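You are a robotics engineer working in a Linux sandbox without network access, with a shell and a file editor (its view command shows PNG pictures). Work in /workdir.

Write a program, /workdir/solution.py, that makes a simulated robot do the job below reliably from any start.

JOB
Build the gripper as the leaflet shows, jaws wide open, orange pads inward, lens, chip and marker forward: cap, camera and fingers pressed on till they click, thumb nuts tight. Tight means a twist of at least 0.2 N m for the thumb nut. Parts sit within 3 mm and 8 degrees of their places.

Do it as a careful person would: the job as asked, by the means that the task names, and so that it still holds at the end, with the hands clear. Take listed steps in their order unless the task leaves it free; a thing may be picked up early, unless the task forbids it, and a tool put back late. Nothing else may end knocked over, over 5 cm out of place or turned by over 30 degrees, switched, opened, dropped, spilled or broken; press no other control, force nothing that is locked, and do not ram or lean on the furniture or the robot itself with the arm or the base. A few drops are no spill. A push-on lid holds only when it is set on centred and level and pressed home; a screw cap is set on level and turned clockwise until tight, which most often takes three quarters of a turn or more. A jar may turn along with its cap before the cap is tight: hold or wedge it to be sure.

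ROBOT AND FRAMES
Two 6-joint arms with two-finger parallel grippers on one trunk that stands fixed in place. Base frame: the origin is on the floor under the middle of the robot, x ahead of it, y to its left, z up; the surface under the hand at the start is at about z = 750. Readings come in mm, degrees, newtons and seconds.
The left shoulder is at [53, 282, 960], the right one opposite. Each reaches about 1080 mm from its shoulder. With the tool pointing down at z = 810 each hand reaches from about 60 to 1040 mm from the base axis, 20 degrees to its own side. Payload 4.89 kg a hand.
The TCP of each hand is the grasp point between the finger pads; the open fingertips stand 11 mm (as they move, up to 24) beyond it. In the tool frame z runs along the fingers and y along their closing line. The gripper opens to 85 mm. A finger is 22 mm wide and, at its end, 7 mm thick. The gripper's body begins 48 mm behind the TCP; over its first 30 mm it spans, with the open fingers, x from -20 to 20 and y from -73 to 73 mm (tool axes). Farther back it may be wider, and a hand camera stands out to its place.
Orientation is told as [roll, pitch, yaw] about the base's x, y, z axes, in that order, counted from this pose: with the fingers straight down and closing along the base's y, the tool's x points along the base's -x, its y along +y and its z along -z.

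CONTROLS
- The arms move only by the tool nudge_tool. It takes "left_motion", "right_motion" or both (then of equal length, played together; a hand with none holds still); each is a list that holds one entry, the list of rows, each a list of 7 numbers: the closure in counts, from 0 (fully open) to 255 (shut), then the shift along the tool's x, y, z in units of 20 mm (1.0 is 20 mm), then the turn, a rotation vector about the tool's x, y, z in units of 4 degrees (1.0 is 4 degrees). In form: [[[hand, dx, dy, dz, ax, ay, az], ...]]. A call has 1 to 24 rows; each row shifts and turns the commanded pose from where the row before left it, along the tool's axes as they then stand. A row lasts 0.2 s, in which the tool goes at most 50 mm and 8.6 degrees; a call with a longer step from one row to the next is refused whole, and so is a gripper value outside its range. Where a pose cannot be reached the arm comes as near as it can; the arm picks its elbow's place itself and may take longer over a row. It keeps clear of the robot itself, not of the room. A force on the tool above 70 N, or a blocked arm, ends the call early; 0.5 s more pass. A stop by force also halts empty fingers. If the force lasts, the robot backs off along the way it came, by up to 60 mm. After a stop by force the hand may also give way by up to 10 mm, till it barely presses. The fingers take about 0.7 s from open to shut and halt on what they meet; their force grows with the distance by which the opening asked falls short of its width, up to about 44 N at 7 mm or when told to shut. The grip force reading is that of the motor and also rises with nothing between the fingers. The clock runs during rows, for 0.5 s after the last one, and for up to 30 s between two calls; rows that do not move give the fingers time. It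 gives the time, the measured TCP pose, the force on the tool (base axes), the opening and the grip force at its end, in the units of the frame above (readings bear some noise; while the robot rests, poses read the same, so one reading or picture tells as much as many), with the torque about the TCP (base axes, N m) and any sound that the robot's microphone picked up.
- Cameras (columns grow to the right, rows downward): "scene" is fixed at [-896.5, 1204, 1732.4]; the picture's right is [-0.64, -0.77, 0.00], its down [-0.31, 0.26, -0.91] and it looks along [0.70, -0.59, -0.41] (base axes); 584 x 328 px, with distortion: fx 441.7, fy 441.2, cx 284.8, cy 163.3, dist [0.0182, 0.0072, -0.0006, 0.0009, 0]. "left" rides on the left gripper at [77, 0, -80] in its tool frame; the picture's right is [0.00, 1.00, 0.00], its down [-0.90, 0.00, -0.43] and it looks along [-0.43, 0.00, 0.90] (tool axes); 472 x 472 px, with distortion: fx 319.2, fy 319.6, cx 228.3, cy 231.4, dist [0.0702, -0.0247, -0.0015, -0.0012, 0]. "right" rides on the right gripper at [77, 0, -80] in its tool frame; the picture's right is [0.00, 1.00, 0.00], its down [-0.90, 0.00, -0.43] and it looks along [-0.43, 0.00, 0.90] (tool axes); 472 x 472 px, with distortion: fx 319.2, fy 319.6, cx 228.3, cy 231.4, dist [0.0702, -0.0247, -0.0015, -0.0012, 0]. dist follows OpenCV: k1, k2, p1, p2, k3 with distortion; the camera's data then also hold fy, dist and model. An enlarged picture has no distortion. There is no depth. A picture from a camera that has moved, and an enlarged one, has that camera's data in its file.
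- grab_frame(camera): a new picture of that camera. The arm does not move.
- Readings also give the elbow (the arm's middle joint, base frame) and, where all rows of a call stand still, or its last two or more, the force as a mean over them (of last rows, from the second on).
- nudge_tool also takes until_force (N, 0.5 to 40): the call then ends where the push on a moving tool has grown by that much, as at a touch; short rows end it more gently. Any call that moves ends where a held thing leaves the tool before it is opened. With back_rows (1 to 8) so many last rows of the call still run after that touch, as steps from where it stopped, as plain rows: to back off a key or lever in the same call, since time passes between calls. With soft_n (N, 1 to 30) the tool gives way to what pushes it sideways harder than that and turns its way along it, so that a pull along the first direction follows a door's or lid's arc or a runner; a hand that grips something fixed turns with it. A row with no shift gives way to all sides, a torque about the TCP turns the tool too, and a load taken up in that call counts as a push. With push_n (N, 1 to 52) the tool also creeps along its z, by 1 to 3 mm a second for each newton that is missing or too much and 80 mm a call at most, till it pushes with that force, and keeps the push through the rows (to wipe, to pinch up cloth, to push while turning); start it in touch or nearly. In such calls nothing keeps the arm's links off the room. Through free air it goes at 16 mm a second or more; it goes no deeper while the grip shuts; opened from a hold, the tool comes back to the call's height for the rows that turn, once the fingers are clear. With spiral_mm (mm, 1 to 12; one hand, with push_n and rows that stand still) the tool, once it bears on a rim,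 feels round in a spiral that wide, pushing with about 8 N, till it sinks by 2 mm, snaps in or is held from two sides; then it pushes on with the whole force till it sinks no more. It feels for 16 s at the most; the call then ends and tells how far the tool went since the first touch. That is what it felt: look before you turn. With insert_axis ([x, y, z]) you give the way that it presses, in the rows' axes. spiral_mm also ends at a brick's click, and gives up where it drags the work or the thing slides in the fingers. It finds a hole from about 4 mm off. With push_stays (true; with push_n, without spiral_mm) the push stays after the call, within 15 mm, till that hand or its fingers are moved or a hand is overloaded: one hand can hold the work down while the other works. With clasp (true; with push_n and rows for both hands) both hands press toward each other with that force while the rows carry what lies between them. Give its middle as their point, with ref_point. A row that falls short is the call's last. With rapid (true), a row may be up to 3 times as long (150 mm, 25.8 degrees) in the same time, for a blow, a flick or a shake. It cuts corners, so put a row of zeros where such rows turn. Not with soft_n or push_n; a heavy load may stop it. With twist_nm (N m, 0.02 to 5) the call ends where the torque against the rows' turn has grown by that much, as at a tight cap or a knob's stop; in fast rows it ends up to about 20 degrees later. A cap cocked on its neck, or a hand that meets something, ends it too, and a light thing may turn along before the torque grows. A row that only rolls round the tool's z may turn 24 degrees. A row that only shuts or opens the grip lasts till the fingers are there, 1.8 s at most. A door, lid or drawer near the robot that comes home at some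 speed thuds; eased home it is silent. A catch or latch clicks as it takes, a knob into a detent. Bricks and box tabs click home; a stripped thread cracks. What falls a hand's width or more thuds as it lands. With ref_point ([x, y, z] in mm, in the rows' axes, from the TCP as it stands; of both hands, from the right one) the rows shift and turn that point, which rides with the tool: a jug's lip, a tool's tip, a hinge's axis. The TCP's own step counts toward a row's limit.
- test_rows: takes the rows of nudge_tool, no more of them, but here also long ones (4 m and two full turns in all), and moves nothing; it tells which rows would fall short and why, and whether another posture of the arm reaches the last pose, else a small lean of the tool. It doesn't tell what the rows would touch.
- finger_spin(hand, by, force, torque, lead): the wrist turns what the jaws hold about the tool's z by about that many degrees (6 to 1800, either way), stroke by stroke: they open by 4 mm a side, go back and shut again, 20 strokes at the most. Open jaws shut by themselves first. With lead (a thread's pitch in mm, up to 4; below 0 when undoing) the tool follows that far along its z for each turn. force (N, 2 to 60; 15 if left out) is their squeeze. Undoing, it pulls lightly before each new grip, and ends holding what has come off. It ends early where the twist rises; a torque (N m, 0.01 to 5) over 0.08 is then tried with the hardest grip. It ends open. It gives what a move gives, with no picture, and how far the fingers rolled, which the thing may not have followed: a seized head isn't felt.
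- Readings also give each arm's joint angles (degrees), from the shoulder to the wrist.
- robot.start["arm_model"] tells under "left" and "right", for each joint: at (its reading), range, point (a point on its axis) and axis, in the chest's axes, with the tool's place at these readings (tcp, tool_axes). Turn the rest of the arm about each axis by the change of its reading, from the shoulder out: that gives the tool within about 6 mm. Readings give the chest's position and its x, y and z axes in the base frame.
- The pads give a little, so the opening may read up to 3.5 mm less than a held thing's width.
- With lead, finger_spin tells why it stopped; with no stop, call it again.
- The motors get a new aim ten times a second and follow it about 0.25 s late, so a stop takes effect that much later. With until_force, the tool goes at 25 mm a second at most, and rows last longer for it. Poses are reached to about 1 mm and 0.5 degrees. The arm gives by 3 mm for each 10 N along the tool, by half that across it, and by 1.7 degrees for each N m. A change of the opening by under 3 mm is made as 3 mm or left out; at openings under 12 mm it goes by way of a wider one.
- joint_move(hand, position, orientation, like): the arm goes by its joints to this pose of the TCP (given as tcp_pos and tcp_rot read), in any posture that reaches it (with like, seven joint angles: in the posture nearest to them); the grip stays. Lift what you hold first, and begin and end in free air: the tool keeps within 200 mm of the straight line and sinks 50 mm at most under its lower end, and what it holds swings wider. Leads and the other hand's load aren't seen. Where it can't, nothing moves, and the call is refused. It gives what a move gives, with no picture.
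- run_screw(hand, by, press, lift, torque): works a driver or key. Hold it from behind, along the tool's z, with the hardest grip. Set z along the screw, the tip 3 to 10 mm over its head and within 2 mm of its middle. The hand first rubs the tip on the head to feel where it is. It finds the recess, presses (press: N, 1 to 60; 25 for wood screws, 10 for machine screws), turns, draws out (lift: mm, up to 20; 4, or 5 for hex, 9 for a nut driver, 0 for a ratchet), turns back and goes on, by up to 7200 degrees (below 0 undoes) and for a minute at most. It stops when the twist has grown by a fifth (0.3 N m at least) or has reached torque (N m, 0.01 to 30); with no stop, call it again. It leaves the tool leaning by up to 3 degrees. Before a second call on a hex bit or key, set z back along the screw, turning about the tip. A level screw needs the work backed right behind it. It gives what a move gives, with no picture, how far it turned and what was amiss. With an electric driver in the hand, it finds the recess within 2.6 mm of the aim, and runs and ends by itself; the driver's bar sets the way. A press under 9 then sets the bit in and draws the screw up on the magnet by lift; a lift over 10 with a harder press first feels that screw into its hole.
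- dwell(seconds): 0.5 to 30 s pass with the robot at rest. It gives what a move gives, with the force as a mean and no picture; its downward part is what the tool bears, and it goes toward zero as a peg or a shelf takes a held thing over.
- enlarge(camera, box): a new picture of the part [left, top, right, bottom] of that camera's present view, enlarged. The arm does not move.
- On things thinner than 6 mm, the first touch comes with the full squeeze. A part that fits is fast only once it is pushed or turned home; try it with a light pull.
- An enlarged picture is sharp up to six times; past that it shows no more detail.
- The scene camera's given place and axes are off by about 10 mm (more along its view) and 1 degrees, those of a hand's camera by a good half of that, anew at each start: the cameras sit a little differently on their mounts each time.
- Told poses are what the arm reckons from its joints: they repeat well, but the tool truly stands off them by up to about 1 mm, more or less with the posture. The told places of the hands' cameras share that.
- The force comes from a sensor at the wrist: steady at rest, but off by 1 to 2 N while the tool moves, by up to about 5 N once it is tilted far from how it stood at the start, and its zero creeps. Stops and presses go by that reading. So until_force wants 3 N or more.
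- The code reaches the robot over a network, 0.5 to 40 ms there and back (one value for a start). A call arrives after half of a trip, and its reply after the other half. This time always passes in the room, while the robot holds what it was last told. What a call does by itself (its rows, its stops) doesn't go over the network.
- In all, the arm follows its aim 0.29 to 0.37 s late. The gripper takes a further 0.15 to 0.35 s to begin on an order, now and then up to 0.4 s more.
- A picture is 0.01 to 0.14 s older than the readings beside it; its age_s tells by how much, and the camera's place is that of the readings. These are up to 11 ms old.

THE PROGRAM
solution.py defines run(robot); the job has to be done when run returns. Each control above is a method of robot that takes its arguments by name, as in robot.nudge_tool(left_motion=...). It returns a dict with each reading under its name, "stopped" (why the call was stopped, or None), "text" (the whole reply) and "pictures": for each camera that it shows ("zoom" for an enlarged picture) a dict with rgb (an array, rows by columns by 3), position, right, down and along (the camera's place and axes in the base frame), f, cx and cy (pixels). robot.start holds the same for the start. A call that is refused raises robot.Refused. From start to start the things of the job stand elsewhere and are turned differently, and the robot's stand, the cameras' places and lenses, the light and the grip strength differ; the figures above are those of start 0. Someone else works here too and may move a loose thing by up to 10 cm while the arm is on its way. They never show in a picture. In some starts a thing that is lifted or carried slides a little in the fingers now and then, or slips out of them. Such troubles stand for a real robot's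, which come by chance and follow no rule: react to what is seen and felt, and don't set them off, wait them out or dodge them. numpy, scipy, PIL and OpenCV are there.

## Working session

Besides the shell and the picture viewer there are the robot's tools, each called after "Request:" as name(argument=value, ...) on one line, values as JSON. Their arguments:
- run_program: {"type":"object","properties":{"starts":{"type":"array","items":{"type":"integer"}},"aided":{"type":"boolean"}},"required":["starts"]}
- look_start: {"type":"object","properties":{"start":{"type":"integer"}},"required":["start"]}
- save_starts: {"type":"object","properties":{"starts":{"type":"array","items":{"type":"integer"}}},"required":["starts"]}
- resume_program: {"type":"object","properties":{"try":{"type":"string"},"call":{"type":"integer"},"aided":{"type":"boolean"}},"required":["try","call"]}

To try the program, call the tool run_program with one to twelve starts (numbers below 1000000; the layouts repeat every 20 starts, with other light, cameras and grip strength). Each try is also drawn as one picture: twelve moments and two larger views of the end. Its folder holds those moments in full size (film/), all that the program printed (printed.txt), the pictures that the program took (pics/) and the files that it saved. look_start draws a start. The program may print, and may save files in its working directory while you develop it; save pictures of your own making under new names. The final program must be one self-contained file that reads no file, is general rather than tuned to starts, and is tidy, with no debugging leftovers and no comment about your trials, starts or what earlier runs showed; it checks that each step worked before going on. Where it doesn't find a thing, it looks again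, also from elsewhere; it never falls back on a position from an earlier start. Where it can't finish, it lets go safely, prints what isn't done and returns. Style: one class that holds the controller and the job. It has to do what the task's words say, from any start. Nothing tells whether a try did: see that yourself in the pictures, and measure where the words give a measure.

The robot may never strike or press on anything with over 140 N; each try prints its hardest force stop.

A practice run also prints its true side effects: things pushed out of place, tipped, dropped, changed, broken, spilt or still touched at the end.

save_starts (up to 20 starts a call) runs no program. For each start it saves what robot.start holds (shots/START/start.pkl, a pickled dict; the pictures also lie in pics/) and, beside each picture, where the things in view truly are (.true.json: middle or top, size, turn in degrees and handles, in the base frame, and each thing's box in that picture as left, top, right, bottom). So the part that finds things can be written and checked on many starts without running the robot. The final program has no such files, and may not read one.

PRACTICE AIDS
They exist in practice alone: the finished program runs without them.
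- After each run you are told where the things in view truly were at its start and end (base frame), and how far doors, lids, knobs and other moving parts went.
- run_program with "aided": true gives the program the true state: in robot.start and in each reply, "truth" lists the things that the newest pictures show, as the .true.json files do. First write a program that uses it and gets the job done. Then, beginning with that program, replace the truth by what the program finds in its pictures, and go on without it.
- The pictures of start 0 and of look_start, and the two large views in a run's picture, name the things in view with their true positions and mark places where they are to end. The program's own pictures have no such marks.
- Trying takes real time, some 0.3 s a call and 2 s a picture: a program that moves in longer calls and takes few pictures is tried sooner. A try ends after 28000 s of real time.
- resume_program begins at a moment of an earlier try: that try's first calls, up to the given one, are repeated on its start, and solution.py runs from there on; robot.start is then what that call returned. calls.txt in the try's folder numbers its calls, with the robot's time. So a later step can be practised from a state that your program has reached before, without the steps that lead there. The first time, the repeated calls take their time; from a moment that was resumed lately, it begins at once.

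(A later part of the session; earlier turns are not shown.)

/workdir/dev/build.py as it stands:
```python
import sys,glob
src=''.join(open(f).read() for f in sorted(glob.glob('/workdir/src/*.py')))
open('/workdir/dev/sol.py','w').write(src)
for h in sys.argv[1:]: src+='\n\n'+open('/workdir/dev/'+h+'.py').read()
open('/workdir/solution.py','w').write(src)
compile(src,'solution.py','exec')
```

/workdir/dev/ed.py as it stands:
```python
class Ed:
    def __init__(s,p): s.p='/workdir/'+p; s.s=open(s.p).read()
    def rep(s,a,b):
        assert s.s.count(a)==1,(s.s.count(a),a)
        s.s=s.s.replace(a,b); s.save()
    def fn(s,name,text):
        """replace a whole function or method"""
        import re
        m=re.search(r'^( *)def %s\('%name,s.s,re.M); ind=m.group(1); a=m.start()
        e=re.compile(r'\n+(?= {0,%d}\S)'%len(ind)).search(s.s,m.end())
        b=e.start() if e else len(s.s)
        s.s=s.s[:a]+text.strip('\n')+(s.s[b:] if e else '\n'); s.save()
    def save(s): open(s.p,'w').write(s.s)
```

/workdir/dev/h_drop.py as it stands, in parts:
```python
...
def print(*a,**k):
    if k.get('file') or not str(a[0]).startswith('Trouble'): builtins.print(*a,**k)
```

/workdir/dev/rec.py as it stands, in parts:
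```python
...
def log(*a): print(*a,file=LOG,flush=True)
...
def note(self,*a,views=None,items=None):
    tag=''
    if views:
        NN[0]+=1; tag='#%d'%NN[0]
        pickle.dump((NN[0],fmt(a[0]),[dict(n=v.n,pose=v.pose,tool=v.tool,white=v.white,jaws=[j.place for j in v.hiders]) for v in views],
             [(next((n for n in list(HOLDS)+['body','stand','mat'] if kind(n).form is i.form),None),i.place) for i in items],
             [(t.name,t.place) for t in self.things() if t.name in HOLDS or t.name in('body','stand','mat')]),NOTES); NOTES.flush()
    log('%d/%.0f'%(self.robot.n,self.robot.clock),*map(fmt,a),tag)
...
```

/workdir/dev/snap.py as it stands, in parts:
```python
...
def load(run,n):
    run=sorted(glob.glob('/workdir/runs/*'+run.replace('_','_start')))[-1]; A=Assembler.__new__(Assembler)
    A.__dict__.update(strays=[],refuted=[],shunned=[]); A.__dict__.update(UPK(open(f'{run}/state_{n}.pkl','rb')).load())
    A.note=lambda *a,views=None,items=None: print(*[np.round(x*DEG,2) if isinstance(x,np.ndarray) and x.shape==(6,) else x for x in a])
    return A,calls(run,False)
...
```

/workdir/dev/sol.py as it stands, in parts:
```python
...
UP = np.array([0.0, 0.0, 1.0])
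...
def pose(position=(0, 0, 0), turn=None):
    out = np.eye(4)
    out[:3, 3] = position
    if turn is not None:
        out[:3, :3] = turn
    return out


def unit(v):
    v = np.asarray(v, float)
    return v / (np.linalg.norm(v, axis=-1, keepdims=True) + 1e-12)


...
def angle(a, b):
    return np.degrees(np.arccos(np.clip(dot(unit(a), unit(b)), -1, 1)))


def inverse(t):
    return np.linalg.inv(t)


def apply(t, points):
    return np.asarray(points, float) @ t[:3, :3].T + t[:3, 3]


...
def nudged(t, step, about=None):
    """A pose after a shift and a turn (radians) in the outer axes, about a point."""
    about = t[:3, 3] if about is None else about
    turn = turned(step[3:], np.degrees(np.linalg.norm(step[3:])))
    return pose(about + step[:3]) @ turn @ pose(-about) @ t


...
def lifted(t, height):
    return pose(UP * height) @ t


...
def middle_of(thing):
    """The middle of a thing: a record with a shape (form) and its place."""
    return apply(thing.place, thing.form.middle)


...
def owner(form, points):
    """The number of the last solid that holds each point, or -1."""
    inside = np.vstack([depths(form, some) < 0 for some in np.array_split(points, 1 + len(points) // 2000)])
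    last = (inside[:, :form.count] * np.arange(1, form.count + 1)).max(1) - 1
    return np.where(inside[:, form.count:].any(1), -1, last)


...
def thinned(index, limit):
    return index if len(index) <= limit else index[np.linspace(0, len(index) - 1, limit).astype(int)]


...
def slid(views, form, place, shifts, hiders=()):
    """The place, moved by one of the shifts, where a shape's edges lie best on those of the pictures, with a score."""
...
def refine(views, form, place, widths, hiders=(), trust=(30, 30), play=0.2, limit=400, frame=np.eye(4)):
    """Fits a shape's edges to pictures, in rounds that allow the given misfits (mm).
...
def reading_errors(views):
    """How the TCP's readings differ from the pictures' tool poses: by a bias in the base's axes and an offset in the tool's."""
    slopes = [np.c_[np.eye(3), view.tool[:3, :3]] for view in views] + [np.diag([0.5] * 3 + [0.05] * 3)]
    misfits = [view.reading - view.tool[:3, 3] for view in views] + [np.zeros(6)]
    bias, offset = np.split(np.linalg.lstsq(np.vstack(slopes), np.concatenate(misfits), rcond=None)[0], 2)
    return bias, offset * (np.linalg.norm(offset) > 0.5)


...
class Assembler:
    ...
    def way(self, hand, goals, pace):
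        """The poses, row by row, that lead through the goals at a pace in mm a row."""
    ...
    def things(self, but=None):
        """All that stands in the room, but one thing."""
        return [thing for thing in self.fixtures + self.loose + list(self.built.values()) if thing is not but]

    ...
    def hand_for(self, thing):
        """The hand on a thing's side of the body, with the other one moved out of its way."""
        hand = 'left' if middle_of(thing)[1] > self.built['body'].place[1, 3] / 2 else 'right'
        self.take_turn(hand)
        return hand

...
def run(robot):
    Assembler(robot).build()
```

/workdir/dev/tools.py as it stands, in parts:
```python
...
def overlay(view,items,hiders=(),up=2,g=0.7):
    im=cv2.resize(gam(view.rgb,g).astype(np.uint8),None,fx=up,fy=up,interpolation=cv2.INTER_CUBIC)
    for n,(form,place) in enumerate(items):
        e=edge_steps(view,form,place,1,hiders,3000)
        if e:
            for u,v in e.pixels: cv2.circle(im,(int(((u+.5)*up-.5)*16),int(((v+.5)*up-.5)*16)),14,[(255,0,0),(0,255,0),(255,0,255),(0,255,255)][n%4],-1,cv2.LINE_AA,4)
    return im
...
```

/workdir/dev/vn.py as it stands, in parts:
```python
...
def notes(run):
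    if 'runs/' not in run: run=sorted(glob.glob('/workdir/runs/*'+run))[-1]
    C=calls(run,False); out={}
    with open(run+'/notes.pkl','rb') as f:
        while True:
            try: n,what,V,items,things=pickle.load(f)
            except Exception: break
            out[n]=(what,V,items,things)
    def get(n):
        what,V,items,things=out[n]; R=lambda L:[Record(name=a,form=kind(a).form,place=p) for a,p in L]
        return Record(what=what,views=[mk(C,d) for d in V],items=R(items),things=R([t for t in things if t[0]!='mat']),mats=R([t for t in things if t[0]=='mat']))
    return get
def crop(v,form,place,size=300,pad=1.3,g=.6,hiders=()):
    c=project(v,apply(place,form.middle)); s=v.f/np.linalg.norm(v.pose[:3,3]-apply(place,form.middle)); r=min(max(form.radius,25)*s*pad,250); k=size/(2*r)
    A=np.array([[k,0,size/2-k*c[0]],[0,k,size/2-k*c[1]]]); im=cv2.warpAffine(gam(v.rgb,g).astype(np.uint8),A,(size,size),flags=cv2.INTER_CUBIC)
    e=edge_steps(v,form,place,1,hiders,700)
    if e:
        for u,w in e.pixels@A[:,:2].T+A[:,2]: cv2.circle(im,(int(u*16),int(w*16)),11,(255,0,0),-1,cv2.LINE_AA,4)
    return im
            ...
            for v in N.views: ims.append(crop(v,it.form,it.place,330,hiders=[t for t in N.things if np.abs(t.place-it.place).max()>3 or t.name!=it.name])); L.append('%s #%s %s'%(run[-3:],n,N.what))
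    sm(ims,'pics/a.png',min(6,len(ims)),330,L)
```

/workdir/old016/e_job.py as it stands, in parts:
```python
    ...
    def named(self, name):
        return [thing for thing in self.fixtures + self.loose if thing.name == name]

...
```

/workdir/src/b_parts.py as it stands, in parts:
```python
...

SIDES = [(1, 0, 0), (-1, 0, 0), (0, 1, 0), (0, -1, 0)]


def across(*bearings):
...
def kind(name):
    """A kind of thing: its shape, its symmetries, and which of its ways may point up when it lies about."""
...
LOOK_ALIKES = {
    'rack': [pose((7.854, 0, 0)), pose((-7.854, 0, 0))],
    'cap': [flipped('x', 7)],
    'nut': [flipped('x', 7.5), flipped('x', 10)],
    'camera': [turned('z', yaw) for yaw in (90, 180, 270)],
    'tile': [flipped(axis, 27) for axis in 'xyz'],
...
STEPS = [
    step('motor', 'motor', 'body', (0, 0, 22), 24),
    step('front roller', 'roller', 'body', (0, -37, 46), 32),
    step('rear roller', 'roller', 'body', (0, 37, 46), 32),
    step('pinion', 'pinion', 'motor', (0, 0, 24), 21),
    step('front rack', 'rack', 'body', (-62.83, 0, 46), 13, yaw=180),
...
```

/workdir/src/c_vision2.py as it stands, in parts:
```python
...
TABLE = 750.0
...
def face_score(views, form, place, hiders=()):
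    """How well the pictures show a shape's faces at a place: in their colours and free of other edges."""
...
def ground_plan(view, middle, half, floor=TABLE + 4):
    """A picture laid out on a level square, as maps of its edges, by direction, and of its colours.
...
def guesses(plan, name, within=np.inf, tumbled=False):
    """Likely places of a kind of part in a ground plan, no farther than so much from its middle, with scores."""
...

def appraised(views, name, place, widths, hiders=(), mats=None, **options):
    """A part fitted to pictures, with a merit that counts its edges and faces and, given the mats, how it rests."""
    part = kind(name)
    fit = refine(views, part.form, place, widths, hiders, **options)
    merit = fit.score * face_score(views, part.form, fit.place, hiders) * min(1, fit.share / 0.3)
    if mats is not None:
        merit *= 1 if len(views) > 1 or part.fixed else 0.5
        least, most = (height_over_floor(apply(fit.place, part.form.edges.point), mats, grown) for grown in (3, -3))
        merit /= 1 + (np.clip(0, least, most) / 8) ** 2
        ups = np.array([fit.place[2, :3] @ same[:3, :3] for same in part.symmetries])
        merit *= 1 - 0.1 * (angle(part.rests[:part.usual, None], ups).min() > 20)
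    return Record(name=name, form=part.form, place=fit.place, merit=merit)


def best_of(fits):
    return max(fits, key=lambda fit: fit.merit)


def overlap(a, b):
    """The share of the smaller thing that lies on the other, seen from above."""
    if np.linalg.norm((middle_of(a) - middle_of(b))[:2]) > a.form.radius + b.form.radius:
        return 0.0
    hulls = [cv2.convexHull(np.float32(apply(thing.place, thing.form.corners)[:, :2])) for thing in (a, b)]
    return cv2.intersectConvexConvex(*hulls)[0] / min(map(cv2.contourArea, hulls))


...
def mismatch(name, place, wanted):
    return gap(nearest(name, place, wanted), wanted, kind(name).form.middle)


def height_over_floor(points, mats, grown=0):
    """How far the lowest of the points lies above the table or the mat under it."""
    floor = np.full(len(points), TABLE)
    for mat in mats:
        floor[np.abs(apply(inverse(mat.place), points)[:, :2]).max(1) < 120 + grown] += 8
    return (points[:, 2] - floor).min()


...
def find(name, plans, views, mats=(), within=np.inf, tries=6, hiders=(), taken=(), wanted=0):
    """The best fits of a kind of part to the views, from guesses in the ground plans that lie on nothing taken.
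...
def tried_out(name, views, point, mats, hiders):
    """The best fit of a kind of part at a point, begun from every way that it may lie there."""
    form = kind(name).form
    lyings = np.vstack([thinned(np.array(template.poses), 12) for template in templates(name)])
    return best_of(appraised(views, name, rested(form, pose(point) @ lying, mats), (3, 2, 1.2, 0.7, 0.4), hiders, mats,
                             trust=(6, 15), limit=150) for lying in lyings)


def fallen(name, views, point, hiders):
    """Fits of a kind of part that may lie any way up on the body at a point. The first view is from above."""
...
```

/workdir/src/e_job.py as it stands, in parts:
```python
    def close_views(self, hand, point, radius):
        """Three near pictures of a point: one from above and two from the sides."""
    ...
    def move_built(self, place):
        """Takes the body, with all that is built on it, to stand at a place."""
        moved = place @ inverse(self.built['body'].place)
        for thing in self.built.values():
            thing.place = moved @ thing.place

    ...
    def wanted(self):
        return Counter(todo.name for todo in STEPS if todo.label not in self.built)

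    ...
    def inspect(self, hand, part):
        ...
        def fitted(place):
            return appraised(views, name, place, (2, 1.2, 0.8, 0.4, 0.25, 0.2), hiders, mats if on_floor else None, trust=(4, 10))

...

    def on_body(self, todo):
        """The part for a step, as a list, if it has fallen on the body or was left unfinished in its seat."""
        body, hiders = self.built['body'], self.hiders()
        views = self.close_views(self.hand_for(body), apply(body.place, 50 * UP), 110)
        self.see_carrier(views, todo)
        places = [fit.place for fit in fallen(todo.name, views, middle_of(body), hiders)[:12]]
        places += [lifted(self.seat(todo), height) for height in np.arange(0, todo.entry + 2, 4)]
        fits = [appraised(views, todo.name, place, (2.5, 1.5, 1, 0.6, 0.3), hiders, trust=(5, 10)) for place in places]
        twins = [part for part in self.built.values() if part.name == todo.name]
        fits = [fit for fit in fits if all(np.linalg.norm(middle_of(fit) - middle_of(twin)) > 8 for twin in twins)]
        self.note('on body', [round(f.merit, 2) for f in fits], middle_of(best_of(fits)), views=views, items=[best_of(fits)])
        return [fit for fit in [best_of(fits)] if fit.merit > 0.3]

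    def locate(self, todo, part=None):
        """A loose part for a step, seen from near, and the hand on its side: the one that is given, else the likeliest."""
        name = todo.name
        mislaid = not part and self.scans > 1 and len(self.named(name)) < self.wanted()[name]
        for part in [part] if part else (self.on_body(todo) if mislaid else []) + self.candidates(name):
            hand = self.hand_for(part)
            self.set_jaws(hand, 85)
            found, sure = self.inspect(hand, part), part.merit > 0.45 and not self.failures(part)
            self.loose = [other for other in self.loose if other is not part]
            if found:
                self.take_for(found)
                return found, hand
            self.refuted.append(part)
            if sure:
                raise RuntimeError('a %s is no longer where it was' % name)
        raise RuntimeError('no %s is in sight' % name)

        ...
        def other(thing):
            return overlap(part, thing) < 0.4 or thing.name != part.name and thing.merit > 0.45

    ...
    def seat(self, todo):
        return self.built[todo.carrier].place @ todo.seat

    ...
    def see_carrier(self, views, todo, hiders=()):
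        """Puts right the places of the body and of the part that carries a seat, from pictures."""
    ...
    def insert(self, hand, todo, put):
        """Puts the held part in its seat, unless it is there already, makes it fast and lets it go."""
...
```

```bash
cd /workdir; grep -h "on body" runs/018_start229/log.txt runs/018_start230/log.txt runs/018_start226/log.txt | cut -c1-170; cat > dev/vw.py <<'E'
"""whole views of notes: python3 dev/vw.py RUN_START:n:n ..."""
from vn import *
ims=[];L=[]
for a in sys.argv[1:]:
    run,*ns=a.split(':'); g=notes(run.replace('_','_start'))
    for n in ns:
        N=g(int(n)); it=N.items[0]
        for v in N.views[:int(__import__('os').environ.get('NV',2))]: ims.append(overlay(v,[(it.form,it.place)],[t for t in N.things if np.abs(t.place-it.place).max()>3 or t.name!=it.name],1)); L.append('%s #%s'%(run[-3:],n))
sm(ims,'pics/a.png',min(4,len(ims)),472,L)
E
python3 dev/vw.py 018_229:108:128 018_230:116:133 018_226:97:81
```

```text
350/564 on body [0.77 0.77 0.77 0.77 0.77 0.77 0.77 0.76 0.76 0.77 0.77 0.63 0.01 0.01 0.01] [650.16   9.05 826.18] #57
438/706 on body [0.80 0.80 0.80 0.39 0.39 0.38 0.36 0.35 0.34 0.37 0.35 0.34 0.05 0.05 0.05] [668.73  36.65 826.6 ] #69
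572/947 on body [0.76 0.75 0.51 0.40 0.41 0.41 0.08 0.09 0.07] [694.05 -37.09 827.18] #79
808/1337 on body [0.29 0.24 0.21 0.21 0.23 0.21 0.20 0.20 0.18 0.13 0.17 0.17 0.16 0.15 0.16 0.14 0.14 0.15 0.14] [656.78 -57.6  799.56] #100
889/1458 on body [0.25 0.28 0.22 0.24 0.19 0.23 0.14 0.19 0.18 0.14 0.19 0.18 0.16 0.15 0.11 0.14 0.15 0.15 0.13] [638.76 -49.92 829.42] #108
972/1594 on body [0.28 0.25 0.26 0.29 0.20 0.22 0.21 0.23 0.17 0.13 0.19 0.09 0.18 0.17 0.15 0.15 0.15 0.16 0.14] [638.41 -49.91 829.91] #116
1055/1719 on body [0.17 0.22 0.20 0.20 0.14 0.18 0.17 0.16 0.15 0.14 0.16 0.18 0.19 0.20 0.19 0.12 0.12 0.11 0.11] [686.54 -51.97 815.88] #124
1112/1821 on body [0.28 0.26 0.28 0.26 0.26 0.27 0.22 0.23 0.27 0.24 0.24 0.23 0.17 0.17 0.17 0.13 0.14 0.14 0.15] [663.8   26.28 841.81] #128
1194/1954 on body [0.51 0.33 0.33 0.28 0.26 0.27 0.26 0.14 0.23 0.22 0.22 0.16 0.18 0.18 0.17 0.13 0.13 0.15 0.16] [663.16  26.13 847.22] #136
427/669 on body [0.67 0.46 0.12 0.31 0.22 0.22 0.23 0.19 0.22 0.23 0.21 0.18 0.08 0.10 0.11] [683.85 137.91 830.93] #66
586/948 on body [0.46 0.04 0.04 0.04] [709.01  84.71 824.53] #79
995/1701 on body [0.54 0.54 0.52 0.52 0.14 0.23 0.21 0.20 0.20 0.21 0.21 0.21 0.10 0.13 0.11 0.11 0.11 0.11 0.06] [639.57 107.96 846.31] #106
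1080/1836 on body [0.33 0.31 0.24 0.28 0.28 0.30 0.24 0.24 0.21 0.25 0.21 0.25 0.04 0.04 0.02 0.03 0.02 0.02 0.01] [715.05 127.61 797.76] #116
1168/1979 on body [0.30 0.17 0.22 0.19 0.19 0.16 0.29 0.15 0.15 0.17 0.16 0.16 0.07 0.05 0.03 0.03 0.03 0.04 0.03] [713.01 144.63 800.21] #125
1249/2110 on body [0.63 0.63 0.49 0.49 0.47 0.25 0.23 0.27 0.26 0.25 0.21 0.18 0.03 0.03 0.02 0.03 0.01 0.01 0.01] [722.04 128.18 817.66] #133
540/941 on body [0.54 0.54 0.54 0.54 0.54 0.54 0.54 0.45 0.46 0.46 0.45 0.45 0.01 0.01 0.01] [540.96  71.08 806.42] #55
668/1165 on body [0.20 0.19 0.19 0.18 0.16 0.16 0.08 0.17 0.20 0.13 0.16 0.15 0.01 0.01 0.01] [599.35  37.06 797.02] #73
761/1336 on body [0.02 0.02 0.02] [558.87  66.45 836.35] #81
843/1482 on body [0.01 0.01 0.01] [560.29  68.19 822.04] #89
921/1614 on body [0.39 0.01 0.01 0.02] [596.37  37.22 800.82] #97
968/1713 on body [0.01 0.02 0.03] [555.67  66.71 834.38] #100
```

View /workdir/pics/a.png

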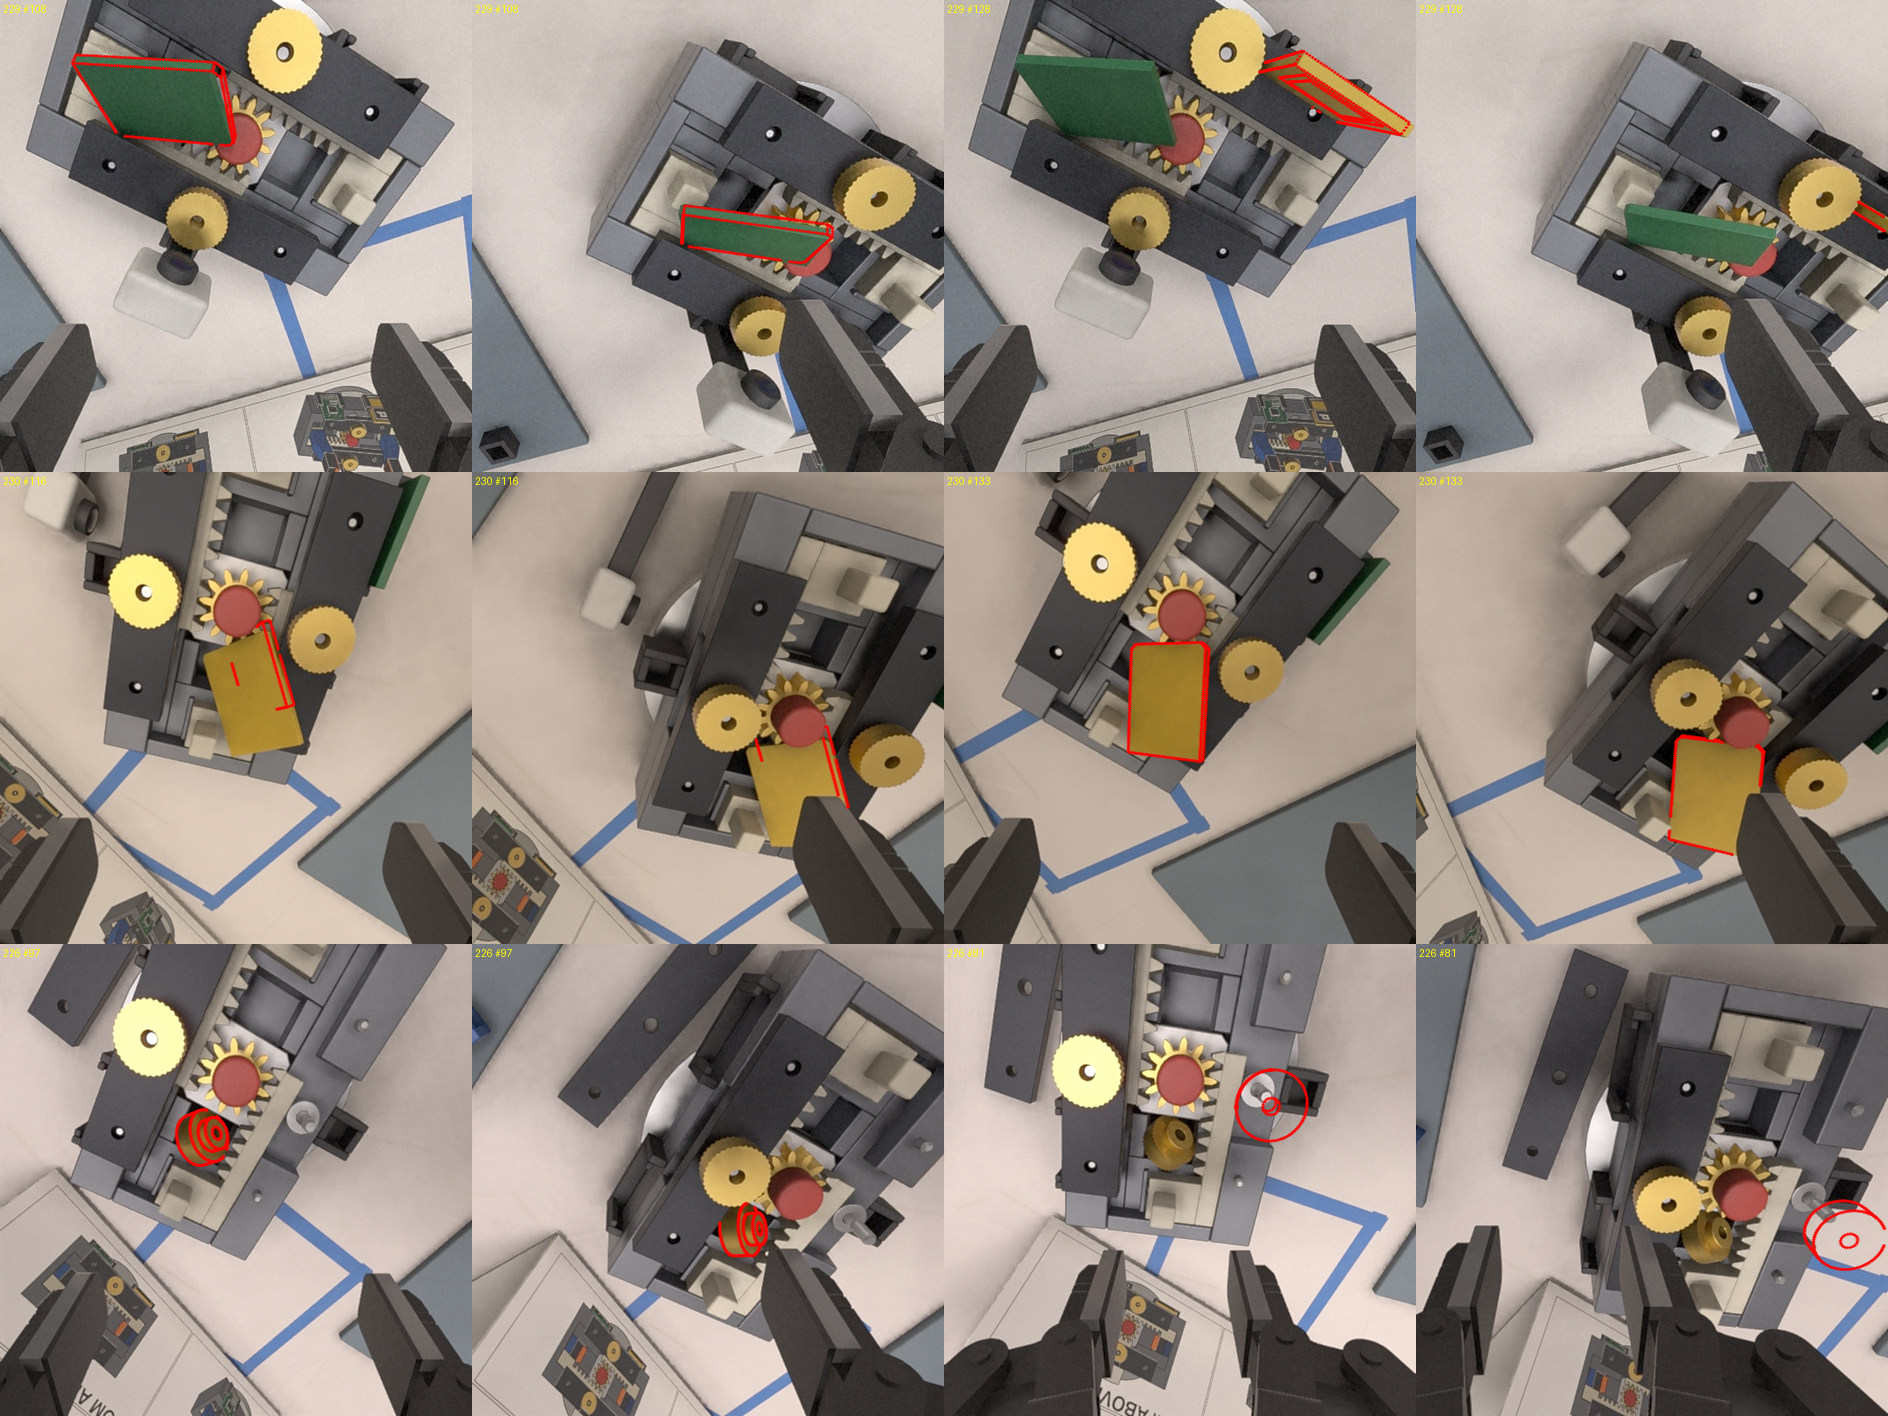

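```bash
cd /workdir; cp -r src old018
cat > /tmp/e.py <<'E'
import sys; sys.path.insert(0,'dev')
from ed import Ed
v=Ed('src/c_vision2.py')
v.fn('appraised','''def appraised(views, name, place, widths, hiders=(), mats=None, **options):
    """A part fitted to pictures, with a merit that counts its edges and faces and, given the mats, how it rests."""
    part, odds = kind(name), 1
    fit = refine(views, part.form, place, widths, hiders, **options)
    faces = face_score(views, part.form, fit.place, hiders)
    merit = fit.score * faces * min(1, fit.share / 0.3)
    if mats is not None:
        merit *= 1 if len(views) > 1 or part.fixed else 0.5
        least, most = (height_over_floor(apply(fit.place, part.form.edges.point), mats, grown) for grown in (3, -3))
        merit /= 1 + (np.clip(0, least, most) / 8) ** 2
        ups = np.array([fit.place[2, :3] @ same[:3, :3] for same in part.symmetries])
        odds = 0.9 if angle(part.rests[:part.usual, None], ups).min() > 20 else 1
    return Record(name=name, form=part.form, place=fit.place, merit=merit * odds, faces=faces, odds=odds)''')
v.rep('''def overlap(a, b):''','''def likeliest(fit, fitted, favour=1):
    """Of a fit, with so much favour, and the fits of its look-alikes, the one that is borne out best. The faces count most."""
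    others = [fitted(fit.place @ slip) for slip in LOOK_ALIKES.get(fit.name, [])]
    return max([fit] + others, key=lambda one: one.merit / one.odds * one.faces ** 2 * (favour if one is fit else 1))


def intrusion(part, things):
    """The share of a part's skin that lies well inside other things."""
    faces = part.form.faces
    points = apply(part.place, thinned(faces.point - 1.5 * faces.normal, 200))
    return np.any([owner(thing.form, apply(inverse(thing.place), points)) >= 0 for thing in things], axis=0).mean()


def overlap(a, b):''')
v.fn('fallen','''def fallen(name, views, point, half, levels, hiders):
    """Fits of a kind of part that may lie any way up at one of the levels, near a point. The first view is from above."""
    form, fits = kind(name).form, []
    plans = [ground_plan(views[0], (*point[:2], TABLE + level + 8), half, TABLE + level) for level in levels]
    likely = sorted((guess for plan in plans for guess in guesses(plan, name, tumbled=True)), key=lambda guess: -guess[0])
    for _, place in likely[:40 * len(levels)]:
        ray = unit(views[0].pose[:3, 3] - apply(place, form.middle))
        place = slid(views, form, place, np.outer(np.arange(-20, 21, 1.5), ray)).place
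        fits.append(appraised(views, name, place, (3, 2, 1.2, 0.7, 0.4), hiders, trust=(6, 15), limit=200))
    return sorted(fits, key=lambda fit: -fit.merit)''')
j=Ed('src/e_job.py')
j.fn('inspect','''    def identified(self, views, name, places, hiders, mats=None):
        """The best fit of a loose part to near pictures, begun from these places. A poor one is begun anew, tipped every way."""
        form = kind(name).form

        def fitted(place, widths=(2, 1.2)):
            fit = appraised(views, name, place, widths + (0.8, 0.4, 0.25, 0.2), hiders, mats, trust=(5, 12))
            fit.merit /= 1 + (intrusion(fit, self.built.values()) / 0.06) ** 2
            return fit

        best = best_of(map(fitted, places))
        for tip in 20, 35, 10:
            if 0.12 < best.merit < 0.5:
                tipped = [nudged(best.place, np.r_[0, 0, 0, np.radians(tip) * np.array(axis)], middle_of(best)) for axis in AXES]
                shifts = np.mgrid[-12:13:2, -12:13:2, -12:13:3].reshape(3, -1).T
                best = best_of([best] + [fitted(slid(views, form, place, shifts, hiders).place, (4, 3, 2, 1.2)) for place in tipped])
        return likeliest(best, fitted)

    def inspect(self, hand, part):
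        """A loose part as it is seen from near, or None if it is not there."""
        name, point, mats = part.name, middle_of(part), self.named('mat')
        radius = max(50, part.form.radius + 25)
        views = self.close_views(hand, point, radius)
        doubles = [other for other in self.loose + self.named('stand') if overlap(part, other) > 0.4]
        hiders = [other for other in self.hiders() if all(other is not double for double in doubles)]
        if height_over_floor(apply(part.place, part.form.edges.point), mats) > 10:
            best = self.identified(views, name, [part.place], hiders)
        else:
            fits = find(name, [ground_plan(views[0], point, radius + 20)], views, mats, 25, 10, hiders)[:3] + [part]
            best = self.identified(views, name, [fit.place for fit in fits], hiders, mats)
            if best.merit < 0.5:
                fits = fallen(name, views, point, radius + 20, (4,), hiders)[:3] + [tried_out(name, views, middle_of(best), mats, hiders)]
                best = self.identified(views, name, [fit.place for fit in fits + [best]], hiders, mats)
        self.note('inspect', name, part.merit, best.merit, middle_of(best), angle(best.place[:3, 2], UP), 'floor', height_over_floor(apply(best.place, best.form.edges.point), mats), views=views, items=[best])
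        return best if best.merit > 0.34 else None''')
j.fn('on_body','''    def on_body(self, todo):
        """The part for a step, as a list, if it has fallen on the body or was left unfinished in its seat."""
        body, hiders = self.built['body'], self.hiders()
        views = self.close_views(self.hand_for(body), apply(body.place, 50 * UP), 120)
        self.see_carrier(views, todo)
        fits = fallen(todo.name, views, middle_of(body), 140, (4, 22, 42, 62), hiders)
        places = [fit.place for fit in fits if intrusion(fit, self.built.values()) < 0.2][:12]
        places += [lifted(self.seat(todo), height) for height in np.arange(0, todo.entry + 2, 4)]
        best = self.identified(views, todo.name, places, hiders)
        self.note('on body', best.merit, middle_of(best), views=views, items=[best])
        return [best] if best.merit > 0.28 else []''')
j.rep("""        mislaid = not part and self.scans > 1 and len(self.named(name)) < self.wanted()[name]
""","""        mislaid = self.scans > 1 and sum(other.merit > 0.45 for other in self.named(name)) < self.wanted()[name]
""")
b=Ed('src/b_parts.py')
b.rep("SIDES = [(1, 0, 0), (-1, 0, 0), (0, 1, 0), (0, -1, 0)]\n","SIDES = [(1, 0, 0), (-1, 0, 0), (0, 1, 0), (0, -1, 0)]\nAXES = SIDES + [(0, 0, 1), (0, 0, -1)]\n")
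E
python3 /tmp/e.py; python3 dev/build.py rec h_steps; cat > dev/id.py <<'E'
"""offline inspect / on_body on recorded notes: python3 dev/id.py RUN_START:n:n ..."""
from snap import *
from vn import notes,crop
import re
ims=[];LL=[]
for a in sys.argv[1:]:
    run,*ns=a.split(':'); full=glob.glob('/workdir/runs/'+run.replace('_','_start'))[0]; g=notes(full); lines=open(full+'/log.txt').read().split('\n')
    for n in ns:
        k=next(i for i,l in enumerate(lines) if l.endswith(' #'+n)); at=int(next(l for l in lines[k::-1] if l.startswith('@'))[1:])
        label=next(l for l in lines[k::-1] if l.startswith('====='))[6:]; todo=next(t for t in STEPS if label.startswith(t.label))
        A,_=load(run,at); N=g(int(n)); A.close_views=lambda *a: N.views; A.hand_for=lambda t:'left'; out=[]
        A.note=lambda *a,views=None,items=None: out.append(items[0]) if items else None
        t0=time.time(); it=N.items[0]; it.merit=0
        if N.what=='on body': A.on_body(todo); old=max(map(float,re.findall(r'0\.\d\d',lines[k].split(']')[0].split('body')[1])[:20]))
        else: A.move_built(next(t for t in N.things if t.name=='body').place); A.inspect('left',it); old=float(lines[k].split()[4])
        b=out[-1]; print(run,n,N.what,it.name,'%.2f -> %.2f'%(old,b.merit),'moved %.0f %.0f'%mismatch(it.name,b.place,it.place),'%.0fs'%(time.time()-t0),flush=True)
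        for v in N.views[:2]: ims.append(crop(v,b.form,b.place,250,hiders=[t for t in A.hiders() if t.name!=b.name or overlap(t,b)<.4])); LL.append('%s #%s %.2f'%(run[-3:],n,b.merit))
sm(ims,__import__('os').environ.get('OUT','pics/a.png'),min(8,len(ims)),250,LL)
E
(OUT=pics/b.png timeout 560 python3 dev/id.py 018_220:3:10:28:35:38:9 018_221:31:24 018_224:60 018_226:81:73 &  timeout 560 python3 dev/id.py 018_229:100:108:116:124:128 018_230:116:125:133:79 ; wait)
```

```text
018_220 3 inspect motor 0.30 -> 0.52 moved 3 22 3s
018_220 10 inspect motor 0.28 -> 0.52 moved 1 22 2s
018_220 28 on body roller 0.47 -> 0.35 moved 108 11 11s
018_229 100 on body card 0.29 -> 0.48 moved 38 180 23s
018_220 35 inspect roller 0.31 -> 0.32 moved 0 0 7s
018_220 38 inspect roller 0.31 -> 0.31 moved 0 0 6s
018_220 9 inspect motor 0.23 -> 0.23 moved 11 8 14s
018_229 108 on body card 0.28 -> 0.29 moved 2 7 23s
018_221 31 inspect roller 0.28 -> 0.28 moved 0 0 7s
018_221 24 inspect roller 0.25 -> 0.32 moved 25 79 6s
018_229 116 on body card 0.29 -> 0.48 moved 2 176 22s
018_224 60 on body rack 0.42 -> 0.20 moved 15 33 21s
018_226 81 on body nut 0.02 -> 0.37 moved 59 122 16s
018_229 124 on body tile 0.22 -> 0.13 moved 98 163 31s
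018_226 73 on body nut 0.20 -> 0.35 moved 5 132 17s
018_229 128 on body tile 0.28 -> 0.63 moved 5 179 23s
018_230 116 on body tile 0.33 -> 0.57 moved 21 97 25s
018_230 125 on body tile 0.30 -> 0.17 moved 50 177 28s
018_230 133 on body tile 0.63 -> 0.63 moved 0 0 26s
018_230 79 on body nut 0.46 -> 0.47 moved 0 0 16s
```

```bash
cd /workdir; wc src/*.py; ls
```

```text
   256   1427  11201 src/a_geom.py
   230   1649  11197 src/b_parts.py
   176   1303  10310 src/c_vision.py
   330   2419  19084 src/c_vision2.py
   271   1689  13672 src/d_robot.py
   659   4417  39110 src/e_job.py
  1922  12904 104574 total
dev
old016
old018
pics
runs
shots
solution.py
src
start0
```

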